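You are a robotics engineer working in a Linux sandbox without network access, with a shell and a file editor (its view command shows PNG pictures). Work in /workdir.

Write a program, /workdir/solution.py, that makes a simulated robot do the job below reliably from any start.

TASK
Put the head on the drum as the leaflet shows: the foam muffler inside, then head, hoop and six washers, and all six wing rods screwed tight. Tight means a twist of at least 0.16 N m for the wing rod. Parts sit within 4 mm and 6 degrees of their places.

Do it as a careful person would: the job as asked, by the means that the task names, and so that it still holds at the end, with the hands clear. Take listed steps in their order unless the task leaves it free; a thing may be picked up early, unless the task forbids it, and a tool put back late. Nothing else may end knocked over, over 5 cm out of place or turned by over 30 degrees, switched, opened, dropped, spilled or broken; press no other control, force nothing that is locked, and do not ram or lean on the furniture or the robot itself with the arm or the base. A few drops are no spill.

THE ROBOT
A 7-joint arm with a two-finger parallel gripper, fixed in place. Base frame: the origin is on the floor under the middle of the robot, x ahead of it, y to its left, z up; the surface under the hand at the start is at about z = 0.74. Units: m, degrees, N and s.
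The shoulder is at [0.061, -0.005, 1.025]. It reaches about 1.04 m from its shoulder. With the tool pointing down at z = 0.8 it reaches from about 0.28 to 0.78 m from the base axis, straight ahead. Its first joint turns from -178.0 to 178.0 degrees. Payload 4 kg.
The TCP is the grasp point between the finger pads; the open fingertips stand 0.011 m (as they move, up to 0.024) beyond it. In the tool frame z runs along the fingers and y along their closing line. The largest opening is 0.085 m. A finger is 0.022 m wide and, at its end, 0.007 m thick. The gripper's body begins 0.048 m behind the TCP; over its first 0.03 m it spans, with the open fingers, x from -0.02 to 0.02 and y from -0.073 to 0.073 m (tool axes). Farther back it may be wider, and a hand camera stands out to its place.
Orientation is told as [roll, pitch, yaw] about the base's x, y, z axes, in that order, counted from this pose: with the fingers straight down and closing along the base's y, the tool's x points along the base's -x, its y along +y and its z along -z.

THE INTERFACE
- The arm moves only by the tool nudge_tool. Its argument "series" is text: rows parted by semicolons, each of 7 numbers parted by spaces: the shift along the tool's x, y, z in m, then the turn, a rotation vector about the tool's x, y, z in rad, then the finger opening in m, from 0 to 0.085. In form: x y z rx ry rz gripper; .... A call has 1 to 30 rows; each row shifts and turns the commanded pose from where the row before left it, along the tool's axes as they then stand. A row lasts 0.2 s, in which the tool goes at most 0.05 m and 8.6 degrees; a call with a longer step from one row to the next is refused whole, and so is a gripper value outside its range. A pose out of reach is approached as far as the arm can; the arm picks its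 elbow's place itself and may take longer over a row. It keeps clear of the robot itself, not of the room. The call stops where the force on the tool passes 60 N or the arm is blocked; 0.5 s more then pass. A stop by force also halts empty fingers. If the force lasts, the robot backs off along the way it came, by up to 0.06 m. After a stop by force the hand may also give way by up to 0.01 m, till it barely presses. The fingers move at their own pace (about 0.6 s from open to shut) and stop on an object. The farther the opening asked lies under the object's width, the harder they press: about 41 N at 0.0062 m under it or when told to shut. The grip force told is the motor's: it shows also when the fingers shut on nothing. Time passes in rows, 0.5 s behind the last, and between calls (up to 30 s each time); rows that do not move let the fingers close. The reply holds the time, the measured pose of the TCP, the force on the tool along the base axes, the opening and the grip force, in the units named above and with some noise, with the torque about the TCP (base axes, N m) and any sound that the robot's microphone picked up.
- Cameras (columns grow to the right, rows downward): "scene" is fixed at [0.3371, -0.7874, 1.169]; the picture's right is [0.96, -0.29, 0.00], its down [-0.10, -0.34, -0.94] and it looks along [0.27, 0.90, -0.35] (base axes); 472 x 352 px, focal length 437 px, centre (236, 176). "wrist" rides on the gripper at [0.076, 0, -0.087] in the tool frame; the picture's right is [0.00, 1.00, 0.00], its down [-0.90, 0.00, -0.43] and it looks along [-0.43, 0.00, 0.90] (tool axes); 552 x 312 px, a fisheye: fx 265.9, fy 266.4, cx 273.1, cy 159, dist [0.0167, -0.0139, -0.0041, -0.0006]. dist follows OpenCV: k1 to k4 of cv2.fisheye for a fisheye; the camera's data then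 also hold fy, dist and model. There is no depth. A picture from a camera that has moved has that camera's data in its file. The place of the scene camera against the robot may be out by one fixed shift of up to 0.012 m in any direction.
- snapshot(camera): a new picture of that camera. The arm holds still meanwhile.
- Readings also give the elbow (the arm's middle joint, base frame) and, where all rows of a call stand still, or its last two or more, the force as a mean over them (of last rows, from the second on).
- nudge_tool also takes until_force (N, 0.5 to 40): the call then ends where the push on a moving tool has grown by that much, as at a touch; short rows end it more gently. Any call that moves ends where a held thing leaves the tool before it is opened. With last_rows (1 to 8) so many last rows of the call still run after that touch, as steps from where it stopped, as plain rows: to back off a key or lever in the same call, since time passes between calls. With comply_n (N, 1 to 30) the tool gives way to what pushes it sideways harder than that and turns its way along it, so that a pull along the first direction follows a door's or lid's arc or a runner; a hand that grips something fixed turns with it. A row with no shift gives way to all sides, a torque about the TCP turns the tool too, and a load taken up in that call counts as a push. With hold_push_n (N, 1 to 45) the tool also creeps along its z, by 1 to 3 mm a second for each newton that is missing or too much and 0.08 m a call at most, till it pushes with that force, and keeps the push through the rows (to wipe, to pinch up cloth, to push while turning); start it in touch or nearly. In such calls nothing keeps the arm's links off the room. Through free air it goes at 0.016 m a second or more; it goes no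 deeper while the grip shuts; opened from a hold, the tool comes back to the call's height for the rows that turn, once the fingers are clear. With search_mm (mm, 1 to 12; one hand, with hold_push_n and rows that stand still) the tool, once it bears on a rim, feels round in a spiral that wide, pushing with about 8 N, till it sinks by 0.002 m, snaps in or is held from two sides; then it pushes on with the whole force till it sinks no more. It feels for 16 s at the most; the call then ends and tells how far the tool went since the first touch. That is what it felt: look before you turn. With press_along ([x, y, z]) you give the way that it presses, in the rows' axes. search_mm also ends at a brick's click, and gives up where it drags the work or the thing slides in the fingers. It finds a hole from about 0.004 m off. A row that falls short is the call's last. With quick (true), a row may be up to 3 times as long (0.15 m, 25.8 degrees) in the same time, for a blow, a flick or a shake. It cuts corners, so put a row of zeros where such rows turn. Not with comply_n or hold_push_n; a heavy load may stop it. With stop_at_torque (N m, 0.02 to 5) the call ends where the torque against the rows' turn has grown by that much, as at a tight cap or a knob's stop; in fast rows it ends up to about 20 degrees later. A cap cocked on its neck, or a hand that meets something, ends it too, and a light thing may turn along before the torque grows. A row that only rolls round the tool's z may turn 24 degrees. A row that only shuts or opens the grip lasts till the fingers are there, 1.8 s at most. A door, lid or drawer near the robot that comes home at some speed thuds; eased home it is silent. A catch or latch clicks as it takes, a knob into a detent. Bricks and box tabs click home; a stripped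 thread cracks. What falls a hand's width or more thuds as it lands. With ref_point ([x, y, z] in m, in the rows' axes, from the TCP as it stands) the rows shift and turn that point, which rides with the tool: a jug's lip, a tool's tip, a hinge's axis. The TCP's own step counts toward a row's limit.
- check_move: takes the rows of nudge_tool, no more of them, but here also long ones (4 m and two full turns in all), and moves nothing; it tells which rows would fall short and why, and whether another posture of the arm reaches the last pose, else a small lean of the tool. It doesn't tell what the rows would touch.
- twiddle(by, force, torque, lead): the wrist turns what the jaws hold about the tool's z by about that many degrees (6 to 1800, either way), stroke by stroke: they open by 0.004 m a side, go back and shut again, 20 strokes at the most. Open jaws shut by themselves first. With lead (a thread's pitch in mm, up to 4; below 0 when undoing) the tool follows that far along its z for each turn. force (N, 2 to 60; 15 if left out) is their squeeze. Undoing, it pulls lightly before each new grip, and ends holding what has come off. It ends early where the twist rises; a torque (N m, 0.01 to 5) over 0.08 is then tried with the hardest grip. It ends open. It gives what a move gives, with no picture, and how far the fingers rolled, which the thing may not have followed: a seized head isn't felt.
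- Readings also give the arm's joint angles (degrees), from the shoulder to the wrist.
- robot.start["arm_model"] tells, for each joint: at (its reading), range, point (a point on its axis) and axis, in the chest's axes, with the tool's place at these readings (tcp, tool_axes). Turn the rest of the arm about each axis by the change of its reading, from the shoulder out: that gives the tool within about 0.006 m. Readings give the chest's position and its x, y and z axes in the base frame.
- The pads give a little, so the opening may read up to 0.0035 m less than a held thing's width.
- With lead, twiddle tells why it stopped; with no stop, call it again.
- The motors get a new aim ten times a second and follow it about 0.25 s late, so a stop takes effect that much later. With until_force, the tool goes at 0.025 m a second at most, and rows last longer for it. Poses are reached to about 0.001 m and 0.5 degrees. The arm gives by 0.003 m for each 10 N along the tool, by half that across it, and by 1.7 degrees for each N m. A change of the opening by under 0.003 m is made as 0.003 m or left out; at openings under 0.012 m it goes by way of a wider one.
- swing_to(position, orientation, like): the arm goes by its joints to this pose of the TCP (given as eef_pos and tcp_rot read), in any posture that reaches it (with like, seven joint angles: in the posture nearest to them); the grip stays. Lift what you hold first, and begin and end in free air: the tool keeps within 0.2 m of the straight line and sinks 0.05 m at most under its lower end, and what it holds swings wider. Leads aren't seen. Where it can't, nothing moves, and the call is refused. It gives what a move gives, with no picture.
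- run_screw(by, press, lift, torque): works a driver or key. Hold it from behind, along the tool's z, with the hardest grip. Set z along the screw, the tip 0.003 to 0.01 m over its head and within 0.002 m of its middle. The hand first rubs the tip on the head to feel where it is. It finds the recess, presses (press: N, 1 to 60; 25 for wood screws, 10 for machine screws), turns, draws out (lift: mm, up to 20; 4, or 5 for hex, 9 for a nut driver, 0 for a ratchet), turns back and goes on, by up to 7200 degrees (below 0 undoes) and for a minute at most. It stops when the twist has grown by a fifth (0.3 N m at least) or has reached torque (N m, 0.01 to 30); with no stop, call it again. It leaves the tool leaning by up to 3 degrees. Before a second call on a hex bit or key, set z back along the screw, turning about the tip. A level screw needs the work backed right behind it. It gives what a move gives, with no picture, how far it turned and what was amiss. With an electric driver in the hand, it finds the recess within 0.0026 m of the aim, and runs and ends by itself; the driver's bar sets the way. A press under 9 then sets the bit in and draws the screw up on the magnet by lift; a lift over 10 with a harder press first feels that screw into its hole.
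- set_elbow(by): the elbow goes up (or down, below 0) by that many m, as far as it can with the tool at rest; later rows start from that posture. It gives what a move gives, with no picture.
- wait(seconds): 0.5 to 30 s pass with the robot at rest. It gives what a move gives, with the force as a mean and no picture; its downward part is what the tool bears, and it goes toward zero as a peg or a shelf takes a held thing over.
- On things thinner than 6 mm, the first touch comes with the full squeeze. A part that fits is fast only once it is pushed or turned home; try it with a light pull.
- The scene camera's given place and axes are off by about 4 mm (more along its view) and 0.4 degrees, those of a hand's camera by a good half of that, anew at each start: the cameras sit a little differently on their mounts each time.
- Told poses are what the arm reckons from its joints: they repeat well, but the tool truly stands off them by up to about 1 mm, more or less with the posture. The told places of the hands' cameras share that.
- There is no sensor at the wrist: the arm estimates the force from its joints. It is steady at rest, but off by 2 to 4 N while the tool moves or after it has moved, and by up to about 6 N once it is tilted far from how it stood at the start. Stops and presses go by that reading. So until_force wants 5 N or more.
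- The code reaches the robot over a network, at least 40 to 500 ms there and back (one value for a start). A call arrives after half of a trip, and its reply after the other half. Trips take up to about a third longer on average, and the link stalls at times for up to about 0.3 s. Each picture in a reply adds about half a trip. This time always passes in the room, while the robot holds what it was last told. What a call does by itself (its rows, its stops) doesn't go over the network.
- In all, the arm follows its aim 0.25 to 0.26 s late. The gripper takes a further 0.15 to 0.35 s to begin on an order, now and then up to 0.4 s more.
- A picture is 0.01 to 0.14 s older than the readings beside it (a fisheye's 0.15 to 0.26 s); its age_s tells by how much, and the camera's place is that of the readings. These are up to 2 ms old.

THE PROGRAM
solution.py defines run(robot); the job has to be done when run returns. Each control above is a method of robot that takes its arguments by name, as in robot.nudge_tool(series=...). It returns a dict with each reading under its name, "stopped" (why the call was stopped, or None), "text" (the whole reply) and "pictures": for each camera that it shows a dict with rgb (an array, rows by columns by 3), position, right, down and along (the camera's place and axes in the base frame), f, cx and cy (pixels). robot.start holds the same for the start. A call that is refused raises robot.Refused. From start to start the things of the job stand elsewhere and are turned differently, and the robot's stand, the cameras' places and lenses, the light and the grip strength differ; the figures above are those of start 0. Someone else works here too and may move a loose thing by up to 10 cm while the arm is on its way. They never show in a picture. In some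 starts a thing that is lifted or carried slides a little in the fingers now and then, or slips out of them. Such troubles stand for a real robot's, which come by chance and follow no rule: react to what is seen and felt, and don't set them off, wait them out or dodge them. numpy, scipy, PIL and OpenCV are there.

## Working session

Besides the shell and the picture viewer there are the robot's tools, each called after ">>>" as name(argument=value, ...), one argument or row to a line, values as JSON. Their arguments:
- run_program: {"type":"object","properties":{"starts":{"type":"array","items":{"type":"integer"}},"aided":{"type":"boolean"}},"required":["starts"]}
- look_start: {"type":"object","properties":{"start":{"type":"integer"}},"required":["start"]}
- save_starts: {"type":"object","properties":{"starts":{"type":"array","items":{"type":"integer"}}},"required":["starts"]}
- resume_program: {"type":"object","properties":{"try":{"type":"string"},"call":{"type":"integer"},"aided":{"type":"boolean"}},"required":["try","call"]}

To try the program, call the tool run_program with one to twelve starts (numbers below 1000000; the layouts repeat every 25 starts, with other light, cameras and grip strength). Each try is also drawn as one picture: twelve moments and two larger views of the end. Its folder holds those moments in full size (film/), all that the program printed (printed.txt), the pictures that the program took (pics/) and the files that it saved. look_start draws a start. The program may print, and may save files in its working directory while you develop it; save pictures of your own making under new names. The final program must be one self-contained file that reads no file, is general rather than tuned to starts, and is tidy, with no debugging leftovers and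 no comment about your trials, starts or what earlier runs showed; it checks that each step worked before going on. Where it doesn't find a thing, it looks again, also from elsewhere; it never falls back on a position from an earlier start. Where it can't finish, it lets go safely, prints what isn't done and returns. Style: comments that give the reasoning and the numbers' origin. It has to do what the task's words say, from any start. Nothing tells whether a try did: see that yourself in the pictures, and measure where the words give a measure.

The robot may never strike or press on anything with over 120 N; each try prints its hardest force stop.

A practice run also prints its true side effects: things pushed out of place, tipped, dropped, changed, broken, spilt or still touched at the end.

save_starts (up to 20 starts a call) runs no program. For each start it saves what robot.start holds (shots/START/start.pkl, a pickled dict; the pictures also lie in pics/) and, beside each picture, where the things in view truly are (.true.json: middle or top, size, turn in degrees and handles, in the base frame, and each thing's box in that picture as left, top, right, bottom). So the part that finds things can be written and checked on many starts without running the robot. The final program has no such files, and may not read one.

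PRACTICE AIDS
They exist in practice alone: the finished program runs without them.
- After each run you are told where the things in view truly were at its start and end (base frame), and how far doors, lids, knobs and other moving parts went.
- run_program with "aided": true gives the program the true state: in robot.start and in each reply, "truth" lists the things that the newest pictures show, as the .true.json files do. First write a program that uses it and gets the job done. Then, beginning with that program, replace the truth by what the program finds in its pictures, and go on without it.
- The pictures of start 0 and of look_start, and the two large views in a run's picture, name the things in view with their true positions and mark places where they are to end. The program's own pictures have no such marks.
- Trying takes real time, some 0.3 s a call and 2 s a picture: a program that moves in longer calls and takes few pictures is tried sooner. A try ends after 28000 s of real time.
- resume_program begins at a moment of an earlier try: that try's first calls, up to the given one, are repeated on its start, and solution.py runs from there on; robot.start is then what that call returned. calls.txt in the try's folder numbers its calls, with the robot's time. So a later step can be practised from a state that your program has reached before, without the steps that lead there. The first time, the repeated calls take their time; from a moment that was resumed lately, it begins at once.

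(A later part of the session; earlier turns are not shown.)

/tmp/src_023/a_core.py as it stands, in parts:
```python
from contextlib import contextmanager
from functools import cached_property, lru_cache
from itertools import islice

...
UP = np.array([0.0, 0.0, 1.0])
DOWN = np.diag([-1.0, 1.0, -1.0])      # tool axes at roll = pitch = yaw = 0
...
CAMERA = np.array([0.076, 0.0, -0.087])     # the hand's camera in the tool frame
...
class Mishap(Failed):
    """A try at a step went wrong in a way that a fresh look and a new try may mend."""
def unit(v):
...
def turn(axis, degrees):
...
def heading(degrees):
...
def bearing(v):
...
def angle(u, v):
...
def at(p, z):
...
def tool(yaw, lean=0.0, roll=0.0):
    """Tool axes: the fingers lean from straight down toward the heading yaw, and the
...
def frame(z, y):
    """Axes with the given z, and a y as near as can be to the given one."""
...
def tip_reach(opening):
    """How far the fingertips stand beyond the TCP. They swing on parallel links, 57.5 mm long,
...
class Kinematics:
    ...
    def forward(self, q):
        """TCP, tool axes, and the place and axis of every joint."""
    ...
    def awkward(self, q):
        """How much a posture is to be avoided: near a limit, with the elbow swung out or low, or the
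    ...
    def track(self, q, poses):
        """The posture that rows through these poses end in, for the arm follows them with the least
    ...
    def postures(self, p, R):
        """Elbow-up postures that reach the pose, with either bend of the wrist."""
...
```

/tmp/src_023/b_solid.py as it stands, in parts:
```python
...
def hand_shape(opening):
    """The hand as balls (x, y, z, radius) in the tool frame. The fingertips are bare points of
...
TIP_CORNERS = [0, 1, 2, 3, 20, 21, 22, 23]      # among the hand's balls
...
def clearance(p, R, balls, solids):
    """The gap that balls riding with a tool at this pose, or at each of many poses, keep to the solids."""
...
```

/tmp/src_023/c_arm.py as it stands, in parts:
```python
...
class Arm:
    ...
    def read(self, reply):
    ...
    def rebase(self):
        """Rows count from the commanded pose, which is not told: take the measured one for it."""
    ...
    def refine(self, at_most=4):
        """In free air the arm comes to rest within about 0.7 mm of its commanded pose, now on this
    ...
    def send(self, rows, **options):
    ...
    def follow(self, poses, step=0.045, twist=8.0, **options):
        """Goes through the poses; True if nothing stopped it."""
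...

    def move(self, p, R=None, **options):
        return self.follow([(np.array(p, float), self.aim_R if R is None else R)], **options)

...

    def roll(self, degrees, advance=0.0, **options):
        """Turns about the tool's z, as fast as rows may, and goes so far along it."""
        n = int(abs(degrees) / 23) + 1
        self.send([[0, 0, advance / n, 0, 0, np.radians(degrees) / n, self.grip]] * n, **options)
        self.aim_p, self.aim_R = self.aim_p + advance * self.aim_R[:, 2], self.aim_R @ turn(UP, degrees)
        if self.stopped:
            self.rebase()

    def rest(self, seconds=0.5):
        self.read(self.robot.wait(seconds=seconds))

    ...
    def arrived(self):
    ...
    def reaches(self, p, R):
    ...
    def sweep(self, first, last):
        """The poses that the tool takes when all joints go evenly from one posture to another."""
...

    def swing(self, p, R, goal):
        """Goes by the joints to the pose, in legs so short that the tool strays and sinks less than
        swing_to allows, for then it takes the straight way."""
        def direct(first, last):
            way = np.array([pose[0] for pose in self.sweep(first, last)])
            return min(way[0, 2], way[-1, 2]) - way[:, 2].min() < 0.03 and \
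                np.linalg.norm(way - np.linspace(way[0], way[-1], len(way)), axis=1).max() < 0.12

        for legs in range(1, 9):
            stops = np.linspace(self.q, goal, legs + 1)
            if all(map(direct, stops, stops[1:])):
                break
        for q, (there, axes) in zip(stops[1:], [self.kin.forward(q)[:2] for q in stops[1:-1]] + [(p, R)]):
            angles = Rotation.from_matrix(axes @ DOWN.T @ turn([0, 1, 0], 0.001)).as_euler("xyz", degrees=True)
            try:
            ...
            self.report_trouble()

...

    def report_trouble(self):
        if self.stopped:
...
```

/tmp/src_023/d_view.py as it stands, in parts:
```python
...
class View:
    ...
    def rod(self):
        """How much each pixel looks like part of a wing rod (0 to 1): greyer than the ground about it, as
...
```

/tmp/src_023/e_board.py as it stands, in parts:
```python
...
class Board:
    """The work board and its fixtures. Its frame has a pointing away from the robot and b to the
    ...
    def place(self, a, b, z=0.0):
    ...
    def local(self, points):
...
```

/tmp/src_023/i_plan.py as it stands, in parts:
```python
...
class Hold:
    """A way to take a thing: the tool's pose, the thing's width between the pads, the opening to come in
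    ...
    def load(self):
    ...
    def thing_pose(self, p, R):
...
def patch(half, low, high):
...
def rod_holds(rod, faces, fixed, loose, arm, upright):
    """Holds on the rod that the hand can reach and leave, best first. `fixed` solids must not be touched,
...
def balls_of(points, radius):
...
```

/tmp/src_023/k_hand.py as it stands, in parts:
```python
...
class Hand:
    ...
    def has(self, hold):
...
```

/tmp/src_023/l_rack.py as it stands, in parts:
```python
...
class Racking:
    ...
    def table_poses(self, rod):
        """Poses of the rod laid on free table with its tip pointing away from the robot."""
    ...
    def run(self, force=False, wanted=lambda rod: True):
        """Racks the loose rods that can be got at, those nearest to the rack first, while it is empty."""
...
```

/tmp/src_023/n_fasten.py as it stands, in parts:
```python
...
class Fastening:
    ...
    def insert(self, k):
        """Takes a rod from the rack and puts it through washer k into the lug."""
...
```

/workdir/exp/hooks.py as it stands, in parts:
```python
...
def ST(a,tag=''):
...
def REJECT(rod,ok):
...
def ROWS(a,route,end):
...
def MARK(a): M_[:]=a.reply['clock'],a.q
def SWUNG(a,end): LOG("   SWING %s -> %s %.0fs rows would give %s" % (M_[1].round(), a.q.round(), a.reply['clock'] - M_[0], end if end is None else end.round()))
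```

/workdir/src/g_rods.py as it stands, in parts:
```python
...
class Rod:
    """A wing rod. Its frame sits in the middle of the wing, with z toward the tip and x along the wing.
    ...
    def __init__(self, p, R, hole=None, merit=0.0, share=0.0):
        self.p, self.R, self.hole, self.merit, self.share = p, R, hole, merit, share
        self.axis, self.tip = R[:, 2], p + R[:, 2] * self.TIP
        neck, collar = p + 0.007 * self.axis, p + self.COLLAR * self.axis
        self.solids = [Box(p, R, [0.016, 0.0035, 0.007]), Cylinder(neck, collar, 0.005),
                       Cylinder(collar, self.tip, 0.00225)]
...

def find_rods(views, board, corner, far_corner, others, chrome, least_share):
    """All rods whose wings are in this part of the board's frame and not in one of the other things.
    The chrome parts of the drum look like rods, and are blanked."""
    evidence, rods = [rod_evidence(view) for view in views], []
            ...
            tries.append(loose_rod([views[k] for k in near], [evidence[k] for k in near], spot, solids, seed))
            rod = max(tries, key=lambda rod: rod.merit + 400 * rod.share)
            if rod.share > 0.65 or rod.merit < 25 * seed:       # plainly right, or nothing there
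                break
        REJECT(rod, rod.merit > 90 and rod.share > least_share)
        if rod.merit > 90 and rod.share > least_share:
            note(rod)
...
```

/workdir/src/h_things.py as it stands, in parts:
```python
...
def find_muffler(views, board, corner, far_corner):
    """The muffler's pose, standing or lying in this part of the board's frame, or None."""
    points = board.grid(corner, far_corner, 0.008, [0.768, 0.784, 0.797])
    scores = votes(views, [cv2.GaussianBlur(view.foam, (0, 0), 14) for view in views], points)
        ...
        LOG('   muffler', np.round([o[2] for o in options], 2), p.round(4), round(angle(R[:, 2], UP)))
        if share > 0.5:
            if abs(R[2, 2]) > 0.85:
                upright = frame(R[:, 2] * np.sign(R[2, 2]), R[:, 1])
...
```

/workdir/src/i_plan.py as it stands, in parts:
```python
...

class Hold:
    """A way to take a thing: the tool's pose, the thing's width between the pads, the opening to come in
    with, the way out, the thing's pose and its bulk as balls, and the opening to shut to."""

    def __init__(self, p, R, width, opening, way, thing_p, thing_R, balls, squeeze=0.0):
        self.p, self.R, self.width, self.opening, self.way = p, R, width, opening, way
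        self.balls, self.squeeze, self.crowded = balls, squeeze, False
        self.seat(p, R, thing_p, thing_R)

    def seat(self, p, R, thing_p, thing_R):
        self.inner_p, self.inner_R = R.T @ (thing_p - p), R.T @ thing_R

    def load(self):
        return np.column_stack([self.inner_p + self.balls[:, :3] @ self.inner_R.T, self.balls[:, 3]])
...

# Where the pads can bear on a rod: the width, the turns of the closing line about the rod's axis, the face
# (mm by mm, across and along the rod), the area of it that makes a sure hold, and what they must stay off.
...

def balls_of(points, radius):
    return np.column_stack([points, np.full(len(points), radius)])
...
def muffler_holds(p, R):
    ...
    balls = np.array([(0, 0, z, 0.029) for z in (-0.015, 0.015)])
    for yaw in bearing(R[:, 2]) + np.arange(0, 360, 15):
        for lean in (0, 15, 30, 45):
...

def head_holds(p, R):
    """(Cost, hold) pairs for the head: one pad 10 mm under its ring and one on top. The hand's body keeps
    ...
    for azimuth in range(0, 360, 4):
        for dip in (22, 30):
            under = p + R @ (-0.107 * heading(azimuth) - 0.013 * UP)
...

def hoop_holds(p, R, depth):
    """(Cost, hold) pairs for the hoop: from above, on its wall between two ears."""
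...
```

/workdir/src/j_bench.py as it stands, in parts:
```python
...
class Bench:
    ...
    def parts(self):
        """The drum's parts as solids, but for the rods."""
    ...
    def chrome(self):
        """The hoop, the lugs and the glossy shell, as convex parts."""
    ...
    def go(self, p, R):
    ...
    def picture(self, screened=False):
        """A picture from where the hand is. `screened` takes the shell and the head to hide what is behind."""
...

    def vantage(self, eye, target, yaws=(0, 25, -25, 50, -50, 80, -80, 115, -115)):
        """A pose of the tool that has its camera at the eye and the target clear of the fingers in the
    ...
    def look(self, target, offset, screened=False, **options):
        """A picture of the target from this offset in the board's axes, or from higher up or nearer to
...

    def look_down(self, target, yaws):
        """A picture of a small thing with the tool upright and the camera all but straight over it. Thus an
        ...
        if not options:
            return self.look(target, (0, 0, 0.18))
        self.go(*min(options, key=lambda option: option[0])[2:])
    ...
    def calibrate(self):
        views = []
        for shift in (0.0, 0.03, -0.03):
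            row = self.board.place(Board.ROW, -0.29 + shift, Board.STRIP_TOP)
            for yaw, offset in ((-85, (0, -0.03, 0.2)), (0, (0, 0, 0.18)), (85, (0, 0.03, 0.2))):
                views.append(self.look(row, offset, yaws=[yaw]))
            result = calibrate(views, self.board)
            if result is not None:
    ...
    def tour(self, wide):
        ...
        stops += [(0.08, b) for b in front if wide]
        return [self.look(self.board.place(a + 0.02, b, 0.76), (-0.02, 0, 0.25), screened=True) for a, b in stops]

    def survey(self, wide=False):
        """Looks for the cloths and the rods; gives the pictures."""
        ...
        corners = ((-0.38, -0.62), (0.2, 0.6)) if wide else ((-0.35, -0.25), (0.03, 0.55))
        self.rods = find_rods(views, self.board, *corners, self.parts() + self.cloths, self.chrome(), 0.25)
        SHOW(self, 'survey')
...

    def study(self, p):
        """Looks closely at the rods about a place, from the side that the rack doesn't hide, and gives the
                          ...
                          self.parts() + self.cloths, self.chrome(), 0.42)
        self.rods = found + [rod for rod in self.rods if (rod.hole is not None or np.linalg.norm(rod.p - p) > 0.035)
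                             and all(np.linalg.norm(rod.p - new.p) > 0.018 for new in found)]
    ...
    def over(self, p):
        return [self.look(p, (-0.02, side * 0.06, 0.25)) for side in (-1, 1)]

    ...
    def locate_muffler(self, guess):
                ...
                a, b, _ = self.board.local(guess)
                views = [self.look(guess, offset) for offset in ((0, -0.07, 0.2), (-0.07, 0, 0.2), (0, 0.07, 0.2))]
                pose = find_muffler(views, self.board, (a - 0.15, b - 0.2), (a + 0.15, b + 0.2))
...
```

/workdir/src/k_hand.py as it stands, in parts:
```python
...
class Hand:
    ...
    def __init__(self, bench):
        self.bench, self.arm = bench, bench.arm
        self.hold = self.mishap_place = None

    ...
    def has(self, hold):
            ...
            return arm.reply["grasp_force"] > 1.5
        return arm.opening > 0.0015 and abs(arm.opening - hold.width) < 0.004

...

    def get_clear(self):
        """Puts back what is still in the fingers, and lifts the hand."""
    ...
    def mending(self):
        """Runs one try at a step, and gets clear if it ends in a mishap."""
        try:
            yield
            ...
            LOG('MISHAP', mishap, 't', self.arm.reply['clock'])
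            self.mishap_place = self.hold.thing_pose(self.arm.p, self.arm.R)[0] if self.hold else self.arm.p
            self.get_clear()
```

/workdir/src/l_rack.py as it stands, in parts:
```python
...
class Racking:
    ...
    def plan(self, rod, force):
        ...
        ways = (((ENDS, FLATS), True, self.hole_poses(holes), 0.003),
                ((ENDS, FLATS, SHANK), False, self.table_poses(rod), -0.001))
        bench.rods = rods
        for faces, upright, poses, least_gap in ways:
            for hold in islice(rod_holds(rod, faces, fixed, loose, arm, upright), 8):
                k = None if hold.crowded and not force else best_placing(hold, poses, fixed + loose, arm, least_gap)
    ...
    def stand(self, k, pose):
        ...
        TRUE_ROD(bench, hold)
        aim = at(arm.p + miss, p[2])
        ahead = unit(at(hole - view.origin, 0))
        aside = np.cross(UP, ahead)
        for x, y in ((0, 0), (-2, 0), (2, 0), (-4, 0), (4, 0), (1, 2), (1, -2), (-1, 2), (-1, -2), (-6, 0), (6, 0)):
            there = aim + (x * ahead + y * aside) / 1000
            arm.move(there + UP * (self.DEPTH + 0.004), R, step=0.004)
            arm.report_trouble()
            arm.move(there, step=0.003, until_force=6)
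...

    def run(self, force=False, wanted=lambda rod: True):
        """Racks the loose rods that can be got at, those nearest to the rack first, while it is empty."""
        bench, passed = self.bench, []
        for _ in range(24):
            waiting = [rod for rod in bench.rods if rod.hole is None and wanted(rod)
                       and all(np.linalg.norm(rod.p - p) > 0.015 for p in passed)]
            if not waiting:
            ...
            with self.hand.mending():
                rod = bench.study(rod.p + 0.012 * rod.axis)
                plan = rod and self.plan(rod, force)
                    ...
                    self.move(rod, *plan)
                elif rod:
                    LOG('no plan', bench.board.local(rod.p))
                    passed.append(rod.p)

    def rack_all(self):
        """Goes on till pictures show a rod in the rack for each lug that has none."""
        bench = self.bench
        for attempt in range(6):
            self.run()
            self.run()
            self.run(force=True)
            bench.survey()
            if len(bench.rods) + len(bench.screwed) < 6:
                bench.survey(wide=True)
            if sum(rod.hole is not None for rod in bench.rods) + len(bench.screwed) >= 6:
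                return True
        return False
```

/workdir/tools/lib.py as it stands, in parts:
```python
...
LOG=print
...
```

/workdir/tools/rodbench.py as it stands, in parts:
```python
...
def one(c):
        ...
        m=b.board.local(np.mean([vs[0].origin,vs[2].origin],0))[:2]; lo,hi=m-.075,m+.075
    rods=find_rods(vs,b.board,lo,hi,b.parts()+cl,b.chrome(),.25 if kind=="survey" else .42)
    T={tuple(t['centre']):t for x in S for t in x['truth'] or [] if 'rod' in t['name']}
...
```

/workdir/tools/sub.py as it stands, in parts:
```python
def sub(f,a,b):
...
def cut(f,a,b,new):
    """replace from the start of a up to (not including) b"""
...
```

```bash
cd /workdir; python3 - <<'E'
import sys; sys.path.insert(0,'tools')
from sub import *
sub('src/g_rods.py','chrome, least_share):\n    """All rods whose wings are in this part of the board\'s frame and not in one of the other things.\n    The chrome',
    'chrome, least):\n    """All rods of at least that score whose wings are in this part of the board\'s frame and not in one of\n    the other things. The chrome')
sub('src/g_rods.py','key=lambda rod: rod.merit + 400 * rod.share)','key=lambda rod: rod.score)')
sub('src/g_rods.py','''        REJECT(rod, rod.merit > 90 and rod.share > least_share)
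        if rod.merit > 90 and rod.share > least_share:''','''        REJECT(rod, rod.merit > 90 and rod.share > 0.3 and rod.score > least)
        if rod.merit > 90 and rod.share > 0.3 and rod.score > least:''')
sub('src/g_rods.py','''        self.axis, self.tip = R[:, 2], p + R[:, 2] * self.TIP
''','''        self.axis, self.tip = R[:, 2], p + R[:, 2] * self.TIP
        self.score = merit + 400 * share        # a rod in plain view has about 650
''')
sub('tools/rodbench.py','.25 if kind=="survey" else .42','250 if kind=="survey" else 375')

# ---- arm
cut('src/c_arm.py','    def roll(','    def rest(','''    def roll(self, degrees, advance=0.0, twist=23.0, **options):
        """Turns about the tool's z by rows of at most this twist, and goes so far along it."""
        n = int(abs(degrees) / twist) + 1
        self.send([[0, 0, advance / n, 0, 0, np.radians(degrees) / n, self.grip]] * n, **options)
        self.aim_p, self.aim_R = self.aim_p + advance * self.aim_R[:, 2], self.aim_R @ turn(UP, degrees)
        if self.stopped:
            self.rebase()

''')
cut('src/c_arm.py','    def swing(','    def report_trouble','''    def swing(self, goal, pose=None):
        """Goes by the joints to a posture, in legs so short that the tool strays and sinks less than
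        swing_to allows, for then it takes the straight way. False if that is refused."""
        def direct(first, last):
            way = np.array([pose[0] for pose in self.sweep(first, last)])
            return min(way[0, 2], way[-1, 2]) - way[:, 2].min() < 0.03 and \\
                np.linalg.norm(way - np.linspace(way[0], way[-1], len(way)), axis=1).max() < 0.12

        for legs in range(1, 9):
            stops = np.linspace(self.q, goal, legs + 1)
            if all(map(direct, stops, stops[1:])):
                break
        poses = [self.kin.forward(q)[:2] for q in stops[1:]]
        for q, (p, R) in zip(stops[1:], poses[:-1] + [pose or poses[-1]]):
            angles = Rotation.from_matrix(R @ DOWN.T @ turn([0, 1, 0], 0.001)).as_euler("xyz", degrees=True)
            try:
                self.read(self.robot.swing_to(position=p.tolist(), orientation=angles.tolist(), like=q.tolist()))
            except self.robot.Refused as refusal:
                LOG('   REFUSED', self.q.round(), q.round(), goal.round(), p, refusal)
                return False
            self.aim_p, self.aim_R, self.samples = p, R, 4
            self.report_trouble()
        return True

    def swing_round(self, goal, pose):
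        """The hand may have no room to turn while the arm is folded up: this turns it with the arm raised
        and half stretched, where it hangs free over all that is on the table."""
        return all(self.swing(np.r_[q[0], 15, 0, 85, q[4:]]) for q in (self.q, goal)) and self.swing(goal, pose)

    def travel(self, p, R, solids):
        """Goes to a pose over the solids: by rows if they lead to a good posture, else by the slower swing."""
        p = np.array(p, float)
        goals = self.postures(p, R)
        for goal in goals[:4]:
            lowest = max(p[2], self.aim_p[2])
            heights = [lowest] + [h for h in (0.87, 0.90, 0.93, 0.97, 1.01, 1.06, 1.12) if h > lowest + 0.01]
            route = self.route(p, R, goal, solids, heights)
            end = route and self.kin.track(self.q, route[0] + [(p, R)])
            if end is not None and self.kin.awkward(end) < self.kin.awkward(goal) + 25:
                self.follow(route[0])
                self.report_trouble()
                ROWS(self, route, end)
                break
            route = self.route(p, R, goal, solids, [max(lowest, 0.97)] + [h for h in heights[1:] if h > 0.97])
            if route:
                MARK(self)
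                self.move(*route[0][0])
                self.report_trouble()
                if self.swing(route[1], route[0][-1]) or self.swing_round(route[1], route[0][-1]):
                    SWUNG(self, end)
                    break
        else:
            raise Mishap("there is no way to a place" if goals else "a place is out of reach")
        self.refine()
        if np.linalg.norm(p - self.aim_p) > 1e-4:
            self.move(p, R)
            self.report_trouble()
            self.refine()
        if not self.arrived():
            self.rebase()
            raise Mishap("the arm fell short of a place")

''')

# ---- looking
cut('src/j_bench.py','    def vantage(','    def look_down(','''    def vantage(self, eye, target, yaws):
        """A pose of the tool that has its camera at the eye and the target clear of the fingers in the
        picture, or None. The camera is best on the far side of the tool, for the last joint's sake."""
        arm, solids, hand = self.arm, self.solids(), hand_shape(0.085)
        options = [tool(bearing(eye) + 180 + yaw, -lean) for yaw in yaws for lean in (12, 2, 24, -10, 36, -22, 48)]
        if len(yaws) > 1 and abs(arm.q[6]) < 70 and arm.aim_R[2, 2] < -0.85:
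            options.insert(0, arm.aim_R)
        found = []
        for R in options:
            x, y, z = R.T @ unit(target - eye)
            p = eye - R @ CAMERA
            if 5 < np.degrees(np.arctan2(-x, z)) < 29 and abs(y) < 0.45 and clearance(p, R, hand, solids) > 0.016:
                found += [(arm.kin.awkward(q), len(found), p, R) for q in arm.postures(p, R)[:1]]
                if found and (found[-1][0] < 20 or len(found) == 4):
                    break
        return min(found)[2:] if found else None

    def looks(self, target, offsets, most=9, screened=False, yaws=(0, 25, -25, 50, -50, 80, -80, 115, -115)):
        """Pictures of the target from these offsets in the board's axes, or from higher up or nearer to the
        robot if need be; but no two from nearly the same place."""
        views = []
        for offset in offsets:
            eye = target + self.board.axes @ offset
            eyes = [eye + UP * up - unit(at(eye, 0)) * back for up, back in
                    ((0, 0), (0.02, 0), (0, 0.03), (0.04, 0), (0.02, 0.06), (0.07, 0.03), (0.04, 0.12), (0.1, 0.2))]
            poses = (self.vantage(eye, target, yaws) for eye in eyes
                     if all(angle(eye - target, view.origin - target) > 14 for view in views))
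            pose = next(filter(None, poses), None)
            if pose is not None:
                self.arm.grip = 0.085
                self.go(*pose)
                views.append(self.picture(screened))
            if len(views) == most:
                break
        if not views:
            raise Mishap("there is no place to look from")
        return views

''')
sub('src/j_bench.py','return self.look(target, (0, 0, 0.18))','return self.looks(target, [(0, 0, 0.18)])[0]')
sub('src/j_bench.py','views.append(self.look(row, offset, yaws=[yaw]))','views += self.looks(row, [offset], yaws=[yaw])')
sub('src/j_bench.py','''        return [self.look(self.board.place(a + 0.02, b, 0.76), (-0.02, 0, 0.25), screened=True) for a, b in stops]
''','''        views = []
        for a, b in stops:
            with suppress(Mishap):      # the far corners may be out of reach
                views += self.looks(self.board.place(a + 0.02, b, 0.76), [(-0.02, 0, 0.25)], screened=True)
        return views
''')
sub('src/a_core.py','import contextmanager','import contextmanager, suppress')
sub('src/j_bench.py','self.chrome(), 0.25)','self.chrome(), 250)')
cut('src/j_bench.py','    def study(','        self.rods = found +','''    def study(self, p, least):
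        """Looks closely at the rods about a place, from the side that the rack doesn't hide, and gives the
        one nearest to it, if any has that score."""
        a, b, _ = self.board.local(p)
        side = 1 if a > Board.ROW else -1
        offsets = [(u * side, v, 0.155) for u, v in ((0.012, -0.055), (0.055, 0), (0.012, 0.055), (0, 0), (-0.05, 0))]
        views = self.looks(p, offsets, 3, screened=True)
        found = find_rods(views, self.board, (a - 0.075, b - 0.075), (a + 0.075, b + 0.075),
                          self.parts() + self.cloths, self.chrome(), least)
''')
sub('src/j_bench.py','return [self.look(p, (-0.02, side * 0.06, 0.25)) for side in (-1, 1)]','return self.looks(p, [(-0.02, -0.06, 0.25), (-0.02, 0.06, 0.25), (-0.1, 0, 0.25)], 2)')
sub('src/j_bench.py','views = [self.look(guess, offset) for offset in ((0, -0.07, 0.2), (-0.07, 0, 0.2), (0, 0.07, 0.2))]',
    'views = self.looks(guess, [(0, -0.07, 0.2), (-0.07, 0, 0.2), (0, 0.07, 0.2)])')
sub('src/h_things.py','        if share > 0.5:\n            if abs(R[2, 2])','        if share > 0.36:        # in its black ring, half of its outline hardly shows\n            if abs(R[2, 2])')
sub('src/h_things.py','[0.768, 0.784, 0.797])','[0.768, 0.784, 0.797, 0.83])')

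# ---- holds
cut('src/i_plan.py','class Hold:','    def load(','''class Hold:
    """A way to take a thing: the tool's pose, the thing's width between the pads, the opening to come in
    with, the way out, the thing's pose and its bulk as balls, the opening to shut to, and how far the
    opening may then read off the width."""

    def __init__(self, p, R, width, opening, way, thing_p, thing_R, balls, squeeze=0.0, slack=0.004):
        self.p, self.R, self.width, self.opening, self.way = p, R, width, opening, way
        self.balls, self.squeeze, self.slack, self.crowded = balls, squeeze, slack, False
        self.inner_p, self.inner_R = R.T @ (thing_p - p), R.T @ thing_R

''')
cut('src/i_plan.py','# Where the pads can bear','def balls_of(','''class Face:
    """Where the pads can bear on a small thing: the width between them, the turns of the closing line about
    the thing's z, the face as points (a millimetre apart, across and along that z), how many of them make
    a sure hold, and points that the pads must stay off. `origin` and `axes` may replace the thing's frame."""

    def __init__(self, width, rolls, points, enough, off_limits=np.zeros((0, 2)), origin=(0, 0, 0), axes=np.eye(3)):
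        self.width, self.rolls, self.points, self.enough = width, rolls, points, enough
        self.off_limits, self.origin, self.axes = off_limits, origin, axes

    def holds(self, thing):
        """Tool poses that put the pads on this face and point downward: the places, the axes, how sure each
        hold is (up to 1), and a number shared by those with the same axes."""
        shifts = np.array([(x, z) for x in np.arange(-0.012, 0.0121, 0.002) for z in np.arange(-0.012, 0.0121, 0.001)])
        p, R, middle = thing.p + thing.R @ self.origin, thing.R @ self.axes, self.points.mean(0)
        found = []
        for roll, swing in product(self.rolls, range(-180, 180, 15)):
            axes = R @ turn(UP, roll - 90) @ turn([0, 1, 0], swing)
            if axes[2, 2] > -0.4 or abs(axes[2, 1]) > 0.45:
                continue
            c, s = heading(swing)[:2]

            def covered(plane):
                across, along = ((plane - middle) @ [[c, s], [-s, c]]).T
                return ((np.abs(across - shifts[:, :1]) < 0.011) & (along < shifts[:, 1:])).sum(1)

            sure = np.minimum(covered(self.points) / self.enough, 1) * (covered(self.off_limits) == 0)
            for (x, z), value in zip(shifts[sure > 0.65], sure[sure > 0.65]):
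                tcp = p + R[:, 2] * middle[1] + axes @ [x, 0, z - tip_reach(self.width)]
                # Of equally sure holds, those in the middle of the pads forgive most.
                found.append((tcp, axes, value - 5 * abs(x) - 2 * abs(z - 0.006), roll * 1000 + swing))
        return [np.array(column) for column in zip(*found)]


# A rod can be taken by its wing's ends or flats, by its shank or, as a last resort, from wing to tip.
ENDS = Face(0.032, [0, 180], patch(0.0035, -0.0045, 0.004), 50)
FLATS = Face(0.007, [90, 270], patch(0.015, -0.0065, 0.006), 150, patch(0.006, 0.012, 0.024))
SHANK = Face(0.0045, range(0, 360, 15), patch(0.005, 0.026, 0.054), 170, patch(0.008, 0.0, 0.025))
LENGTH = Face(0.065, [90, 270], patch(0.002, -0.0015, 0.002), 21, origin=(0, 0, 0.0255), axes=turn([1, 0, 0], 90))


def small_holds(thing, faces, fixed, loose, arm, upright):
    """Holds on a rod or a washer that the hand can reach and leave, best first. `fixed` solids must not be
    touched, but the fingertips may go down to a floor; `loose` ones are avoided where that can be. With
    `upright`, holds count less the more the tool would have to lean to stand the thing up."""
    options = []
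    for face in faces:
        columns = face.holds(thing)
        if not columns:
            continue
        opening = max(face.width + 0.008, 0.015)
        hand = hand_shape(opening)
        fine = clearance(columns[0], columns[1], hand_shape(face.width)[TIP_CORNERS], fixed) > -0.0002
        places, axes, sure, group = [column[fine] for column in columns]
        if not len(places):
            continue
        room = clearance(places + UP * 0.003, axes, hand, fixed)
        elbow_room = clearance(places + UP * 0.003, axes, hand, loose)
        lean = np.degrees(np.arccos(-axes[:, 2, 2]))
        merit = 3 * sure + 700 * np.minimum(room, 0.003) + 600 * np.clip(elbow_room, -0.003, 0.003) - (lean / 50) ** 2
        if upright:
            merit -= (np.degrees(np.arccos(np.clip(axes[:, :, 2] @ thing.axis, -1, 1))) / 55) ** 2
            merit += 0.7 * (axes[:, :, 0] @ thing.axis > -0.3)         # the camera sees the tip
        merit[room < 0.0012] = -np.inf
        for g in np.unique(group):
            i = np.flatnonzero(group == g)[np.argmax(merit[group == g])]
            if np.isfinite(merit[i]):
                options.append((merit[i], places[i], axes[i], face.width, opening, elbow_room[i]))
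    lying = clearance(thing.p, thing.R, thing.BALLS, fixed)
    for merit, p, R, width, opening, elbow_room in sorted(options, key=lambda option: -option[0]):
        if not arm.reaches(p, R):
            continue
        for way in [UP] if thing.hole is not None else [UP, -R[:, 2], unit(UP - 3 * at(R[:, 2], 0))]:
            path = np.array([way * d for d in (0.008, 0.016, 0.025, 0.035, 0.05)]
                            + [way * 0.05 + UP * h for h in (0.02, 0.05)])
            if clearance(p + path, R, hand_shape(opening), fixed).min() > 0.001 \\
                    and clearance(p + path, R, hand_shape(opening), loose).min() > min(elbow_room, 0.001) - 0.001 \\
                    and clearance(thing.p + path, thing.R, thing.BALLS, fixed).min() > min(lying, 0) - 0.001 \\
                    and arm.reaches(p + path[-2], R):
                hold = Hold(p, R, width, opening, way, thing.p, thing.R, thing.BALLS)
                hold.crowded = elbow_room < 0
                yield hold
                break


''')
sub('src/a_core.py','import islice','import islice, product')
cut('src/i_plan.py','''    for yaw in bearing(R[:, 2]) + np.arange(0, 360, 15):''','def head_holds','''    slants = [(0, 0)] + list(product((15, 30, 45, 60, 70), (0, 180)))
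    for yaw, (lean, roll) in product(bearing(R[:, 2]) + np.arange(0, 360, 15), slants):
        axes = tool(yaw, lean, roll)
        along = abs(axes[:, 1] @ R[:, 2])
        if (along < 0.1 or along > 0.99) and (lean < 50 or abs(R[2, 2]) < 0.5):
            # The pads bear over the middle of a lying muffler and on the upper half of a standing one.
            tcp = p - axes[:, 2] * 0.008 + R[:, 2] * R[2, 2] * 0.006
            width = 0.055 if along < 0.1 else 0.061
            yield 0.3 * lean, Hold(tcp, axes, width, width + 0.02, UP, p, R, balls, width - 0.017)


''')
cut('src/i_plan.py','        for dip in (22, 30):','def hoop_holds','''        for dip in (23, 30):
            under = p + R @ (-0.107 * heading(azimuth) - 0.013 * UP)
            across = R @ (np.sin(np.radians(dip)) * heading(azimuth) + np.cos(np.radians(dip)) * UP)
            for side in (1, -1):
                axes = R @ tool(azimuth, 90 - dip, 90 * side)
                tcp, up = under + across * 0.009 + axes[:, 2] * (0.01 - tip_reach(0.018)), axes[:, 1] * side
                yield 10 * (dip - 23), Hold(tcp, axes, 0.014, 0.036, -axes[:, 2], tcp + 0.0045 * up + 0.1195 * axes[:, 2],
                                            frame(up, np.cross(up, axes[:, 2])), balls, slack=0.01)


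''')
sub('src/k_hand.py','abs(arm.opening - hold.width) < 0.004','abs(arm.opening - hold.width) < hold.slack')
sub('src/k_hand.py','''    def get_clear(self):''','''    def feel_in(self, p, R, depth, offsets):
        """Lowers the held rod's tip into a hole, which is so far over the tool's place p, trying these
        offsets in turn. Gives the offset at which it went in, or None."""
        arm = self.arm
        for offset in offsets:
            arm.move(p + offset + UP * (depth + 0.004), R, step=0.004)
            arm.report_trouble()
            arm.move(p + offset, step=0.003, until_force=6)
            ST(arm, 'probe %s depth %.4f' % (offset * 1000, p[2] + depth - arm.p[2]))
            if not self.has(self.hold):
                raise Mishap("a rod slipped from the fingers")
            if arm.p[2] < p[2] + depth - 0.008:
                return offset
            arm.move(at(arm.aim_p, p[2] + depth + 0.004))
        return None

    def get_clear(self):''')
sub('src/k_hand.py','''        """Runs one try at a step, and gets clear if it ends in a mishap."""
        try:''','''        """Runs one try at a step, and gets clear if it ends in a mishap. Where the held thing then was, if
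        any, is noted."""
        self.lost_at = None
        try:''')
sub('src/k_hand.py','''            self.mishap_place = self.hold.thing_pose(self.arm.p, self.arm.R)[0] if self.hold else self.arm.p
''','''            if self.hold is not None and not self.has(self.hold):
                self.lost_at = self.hold.thing_pose(self.arm.p, self.arm.R)[0]
                DROPPED(self.bench)
''')
sub('src/k_hand.py','''and gets clear if it ends in a mishap. Where the held thing then was, if
        any, is noted."""''','''and gets clear if it ends in a mishap. If a thing was lost, it notes where."""''')
sub('src/k_hand.py','self.hold = self.mishap_place = None','self.hold = self.lost_at = None')

# ---- racking
sub('src/l_rack.py','''                ((ENDS, FLATS, SHANK), False, self.table_poses(rod), -0.001))''','''                ((ENDS, FLATS, SHANK, LENGTH), False, self.table_poses(rod), -0.001))''')
sub('src/l_rack.py','rod_holds(rod, faces','small_holds(rod, faces')
cut('src/l_rack.py','        aim = at(arm.p + miss, p[2])','    def move(','''        ahead = unit(at(hole - view.origin, 0))
        offsets = [(x * ahead + y * np.cross(UP, ahead)) / 1000 for x, y in
                   ((0, 0), (-2, 0), (2, 0), (-4, 0), (4, 0), (1, 2), (1, -2), (-1, 2), (-1, -2), (-6, 0), (6, 0))]
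        return self.hand.feel_in(at(arm.p + miss, p[2]), R, self.DEPTH, offsets) is not None

''')
sub('src/l_rack.py','rod = bench.study(rod.p + 0.012 * rod.axis)','rod = bench.study(rod.p + 0.012 * rod.axis, 300 if force else 375)')
cut('src/l_rack.py','''                    passed.append(rod.p)
''','',"""                    passed.append(rod.p)
            if self.hand.lost_at is not None:
                bench.rods.append(Rod(at(self.hand.lost_at, Board.TOP), np.eye(3)))      # to be looked for there

    def rack_all(self):
        \"\"\"Goes on till pictures show a rod in the rack for each lug that has none.\"\"\"
        bench = self.bench
        for _ in range(4):
            for force in (False, False, True):
                self.run(force)
            bench.survey()
            if len(bench.rods) + len(bench.screwed) < 6:
                bench.survey(wide=True)
            if sum(rod.hole is not None for rod in bench.rods) + len(bench.screwed) >= 6:
                return
""")
sub('src/l_rack.py','''    def run(self, force=False, wanted=lambda rod: True):
        """Racks the loose rods that can be got at, those nearest to the rack first, while it is empty."""
        bench, passed = self.bench, []
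        for _ in range(24):
            waiting = [rod for rod in bench.rods if rod.hole is None and wanted(rod)
''','''    def run(self, force):
        """Racks the loose rods that can be got at, those nearest to the rack first, while it is empty."""
        bench, passed = self.bench, []
        for _ in range(16):
            waiting = [rod for rod in bench.rods if rod.hole is None
''')
sub('src/l_rack.py','''                elif rod:
                    LOG('no plan', bench.board.local(rod.p))
                    passed.append(rod.p)
''','''                elif rod:
                    LOG('no plan', bench.board.local(rod.p))
                    passed.append(rod.p)
''')
E
grep -n "mishap_place\|\.look(\|rod_holds\|\.seat(" src/*.py
```

```text
src/d_view.py:19:        self.seat(mount)
src/h_things.py:91:            view.seat(x[:6] * play[:6])
src/m_parts.py:26:            guess = at(self.hand.mishap_place, 0.785)
src/m_parts.py:68:            guess = at(self.hand.mishap_place, FILM_ON_PEDESTAL)
src/m_parts.py:149:            guess = at(self.hand.mishap_place, EAR_ON_BOARD)
src/m_parts.py:176:        hold.seat(arm.p, arm.R, p, R)
src/m_parts.py:180:            hold.seat(arm.p, arm.R, *seen)
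src/n_fasten.py:108:        for hold in islice(rod_holds(rod, (FLATS, ENDS), bench.fixed(), bench.loose(), arm, True), 12):
```

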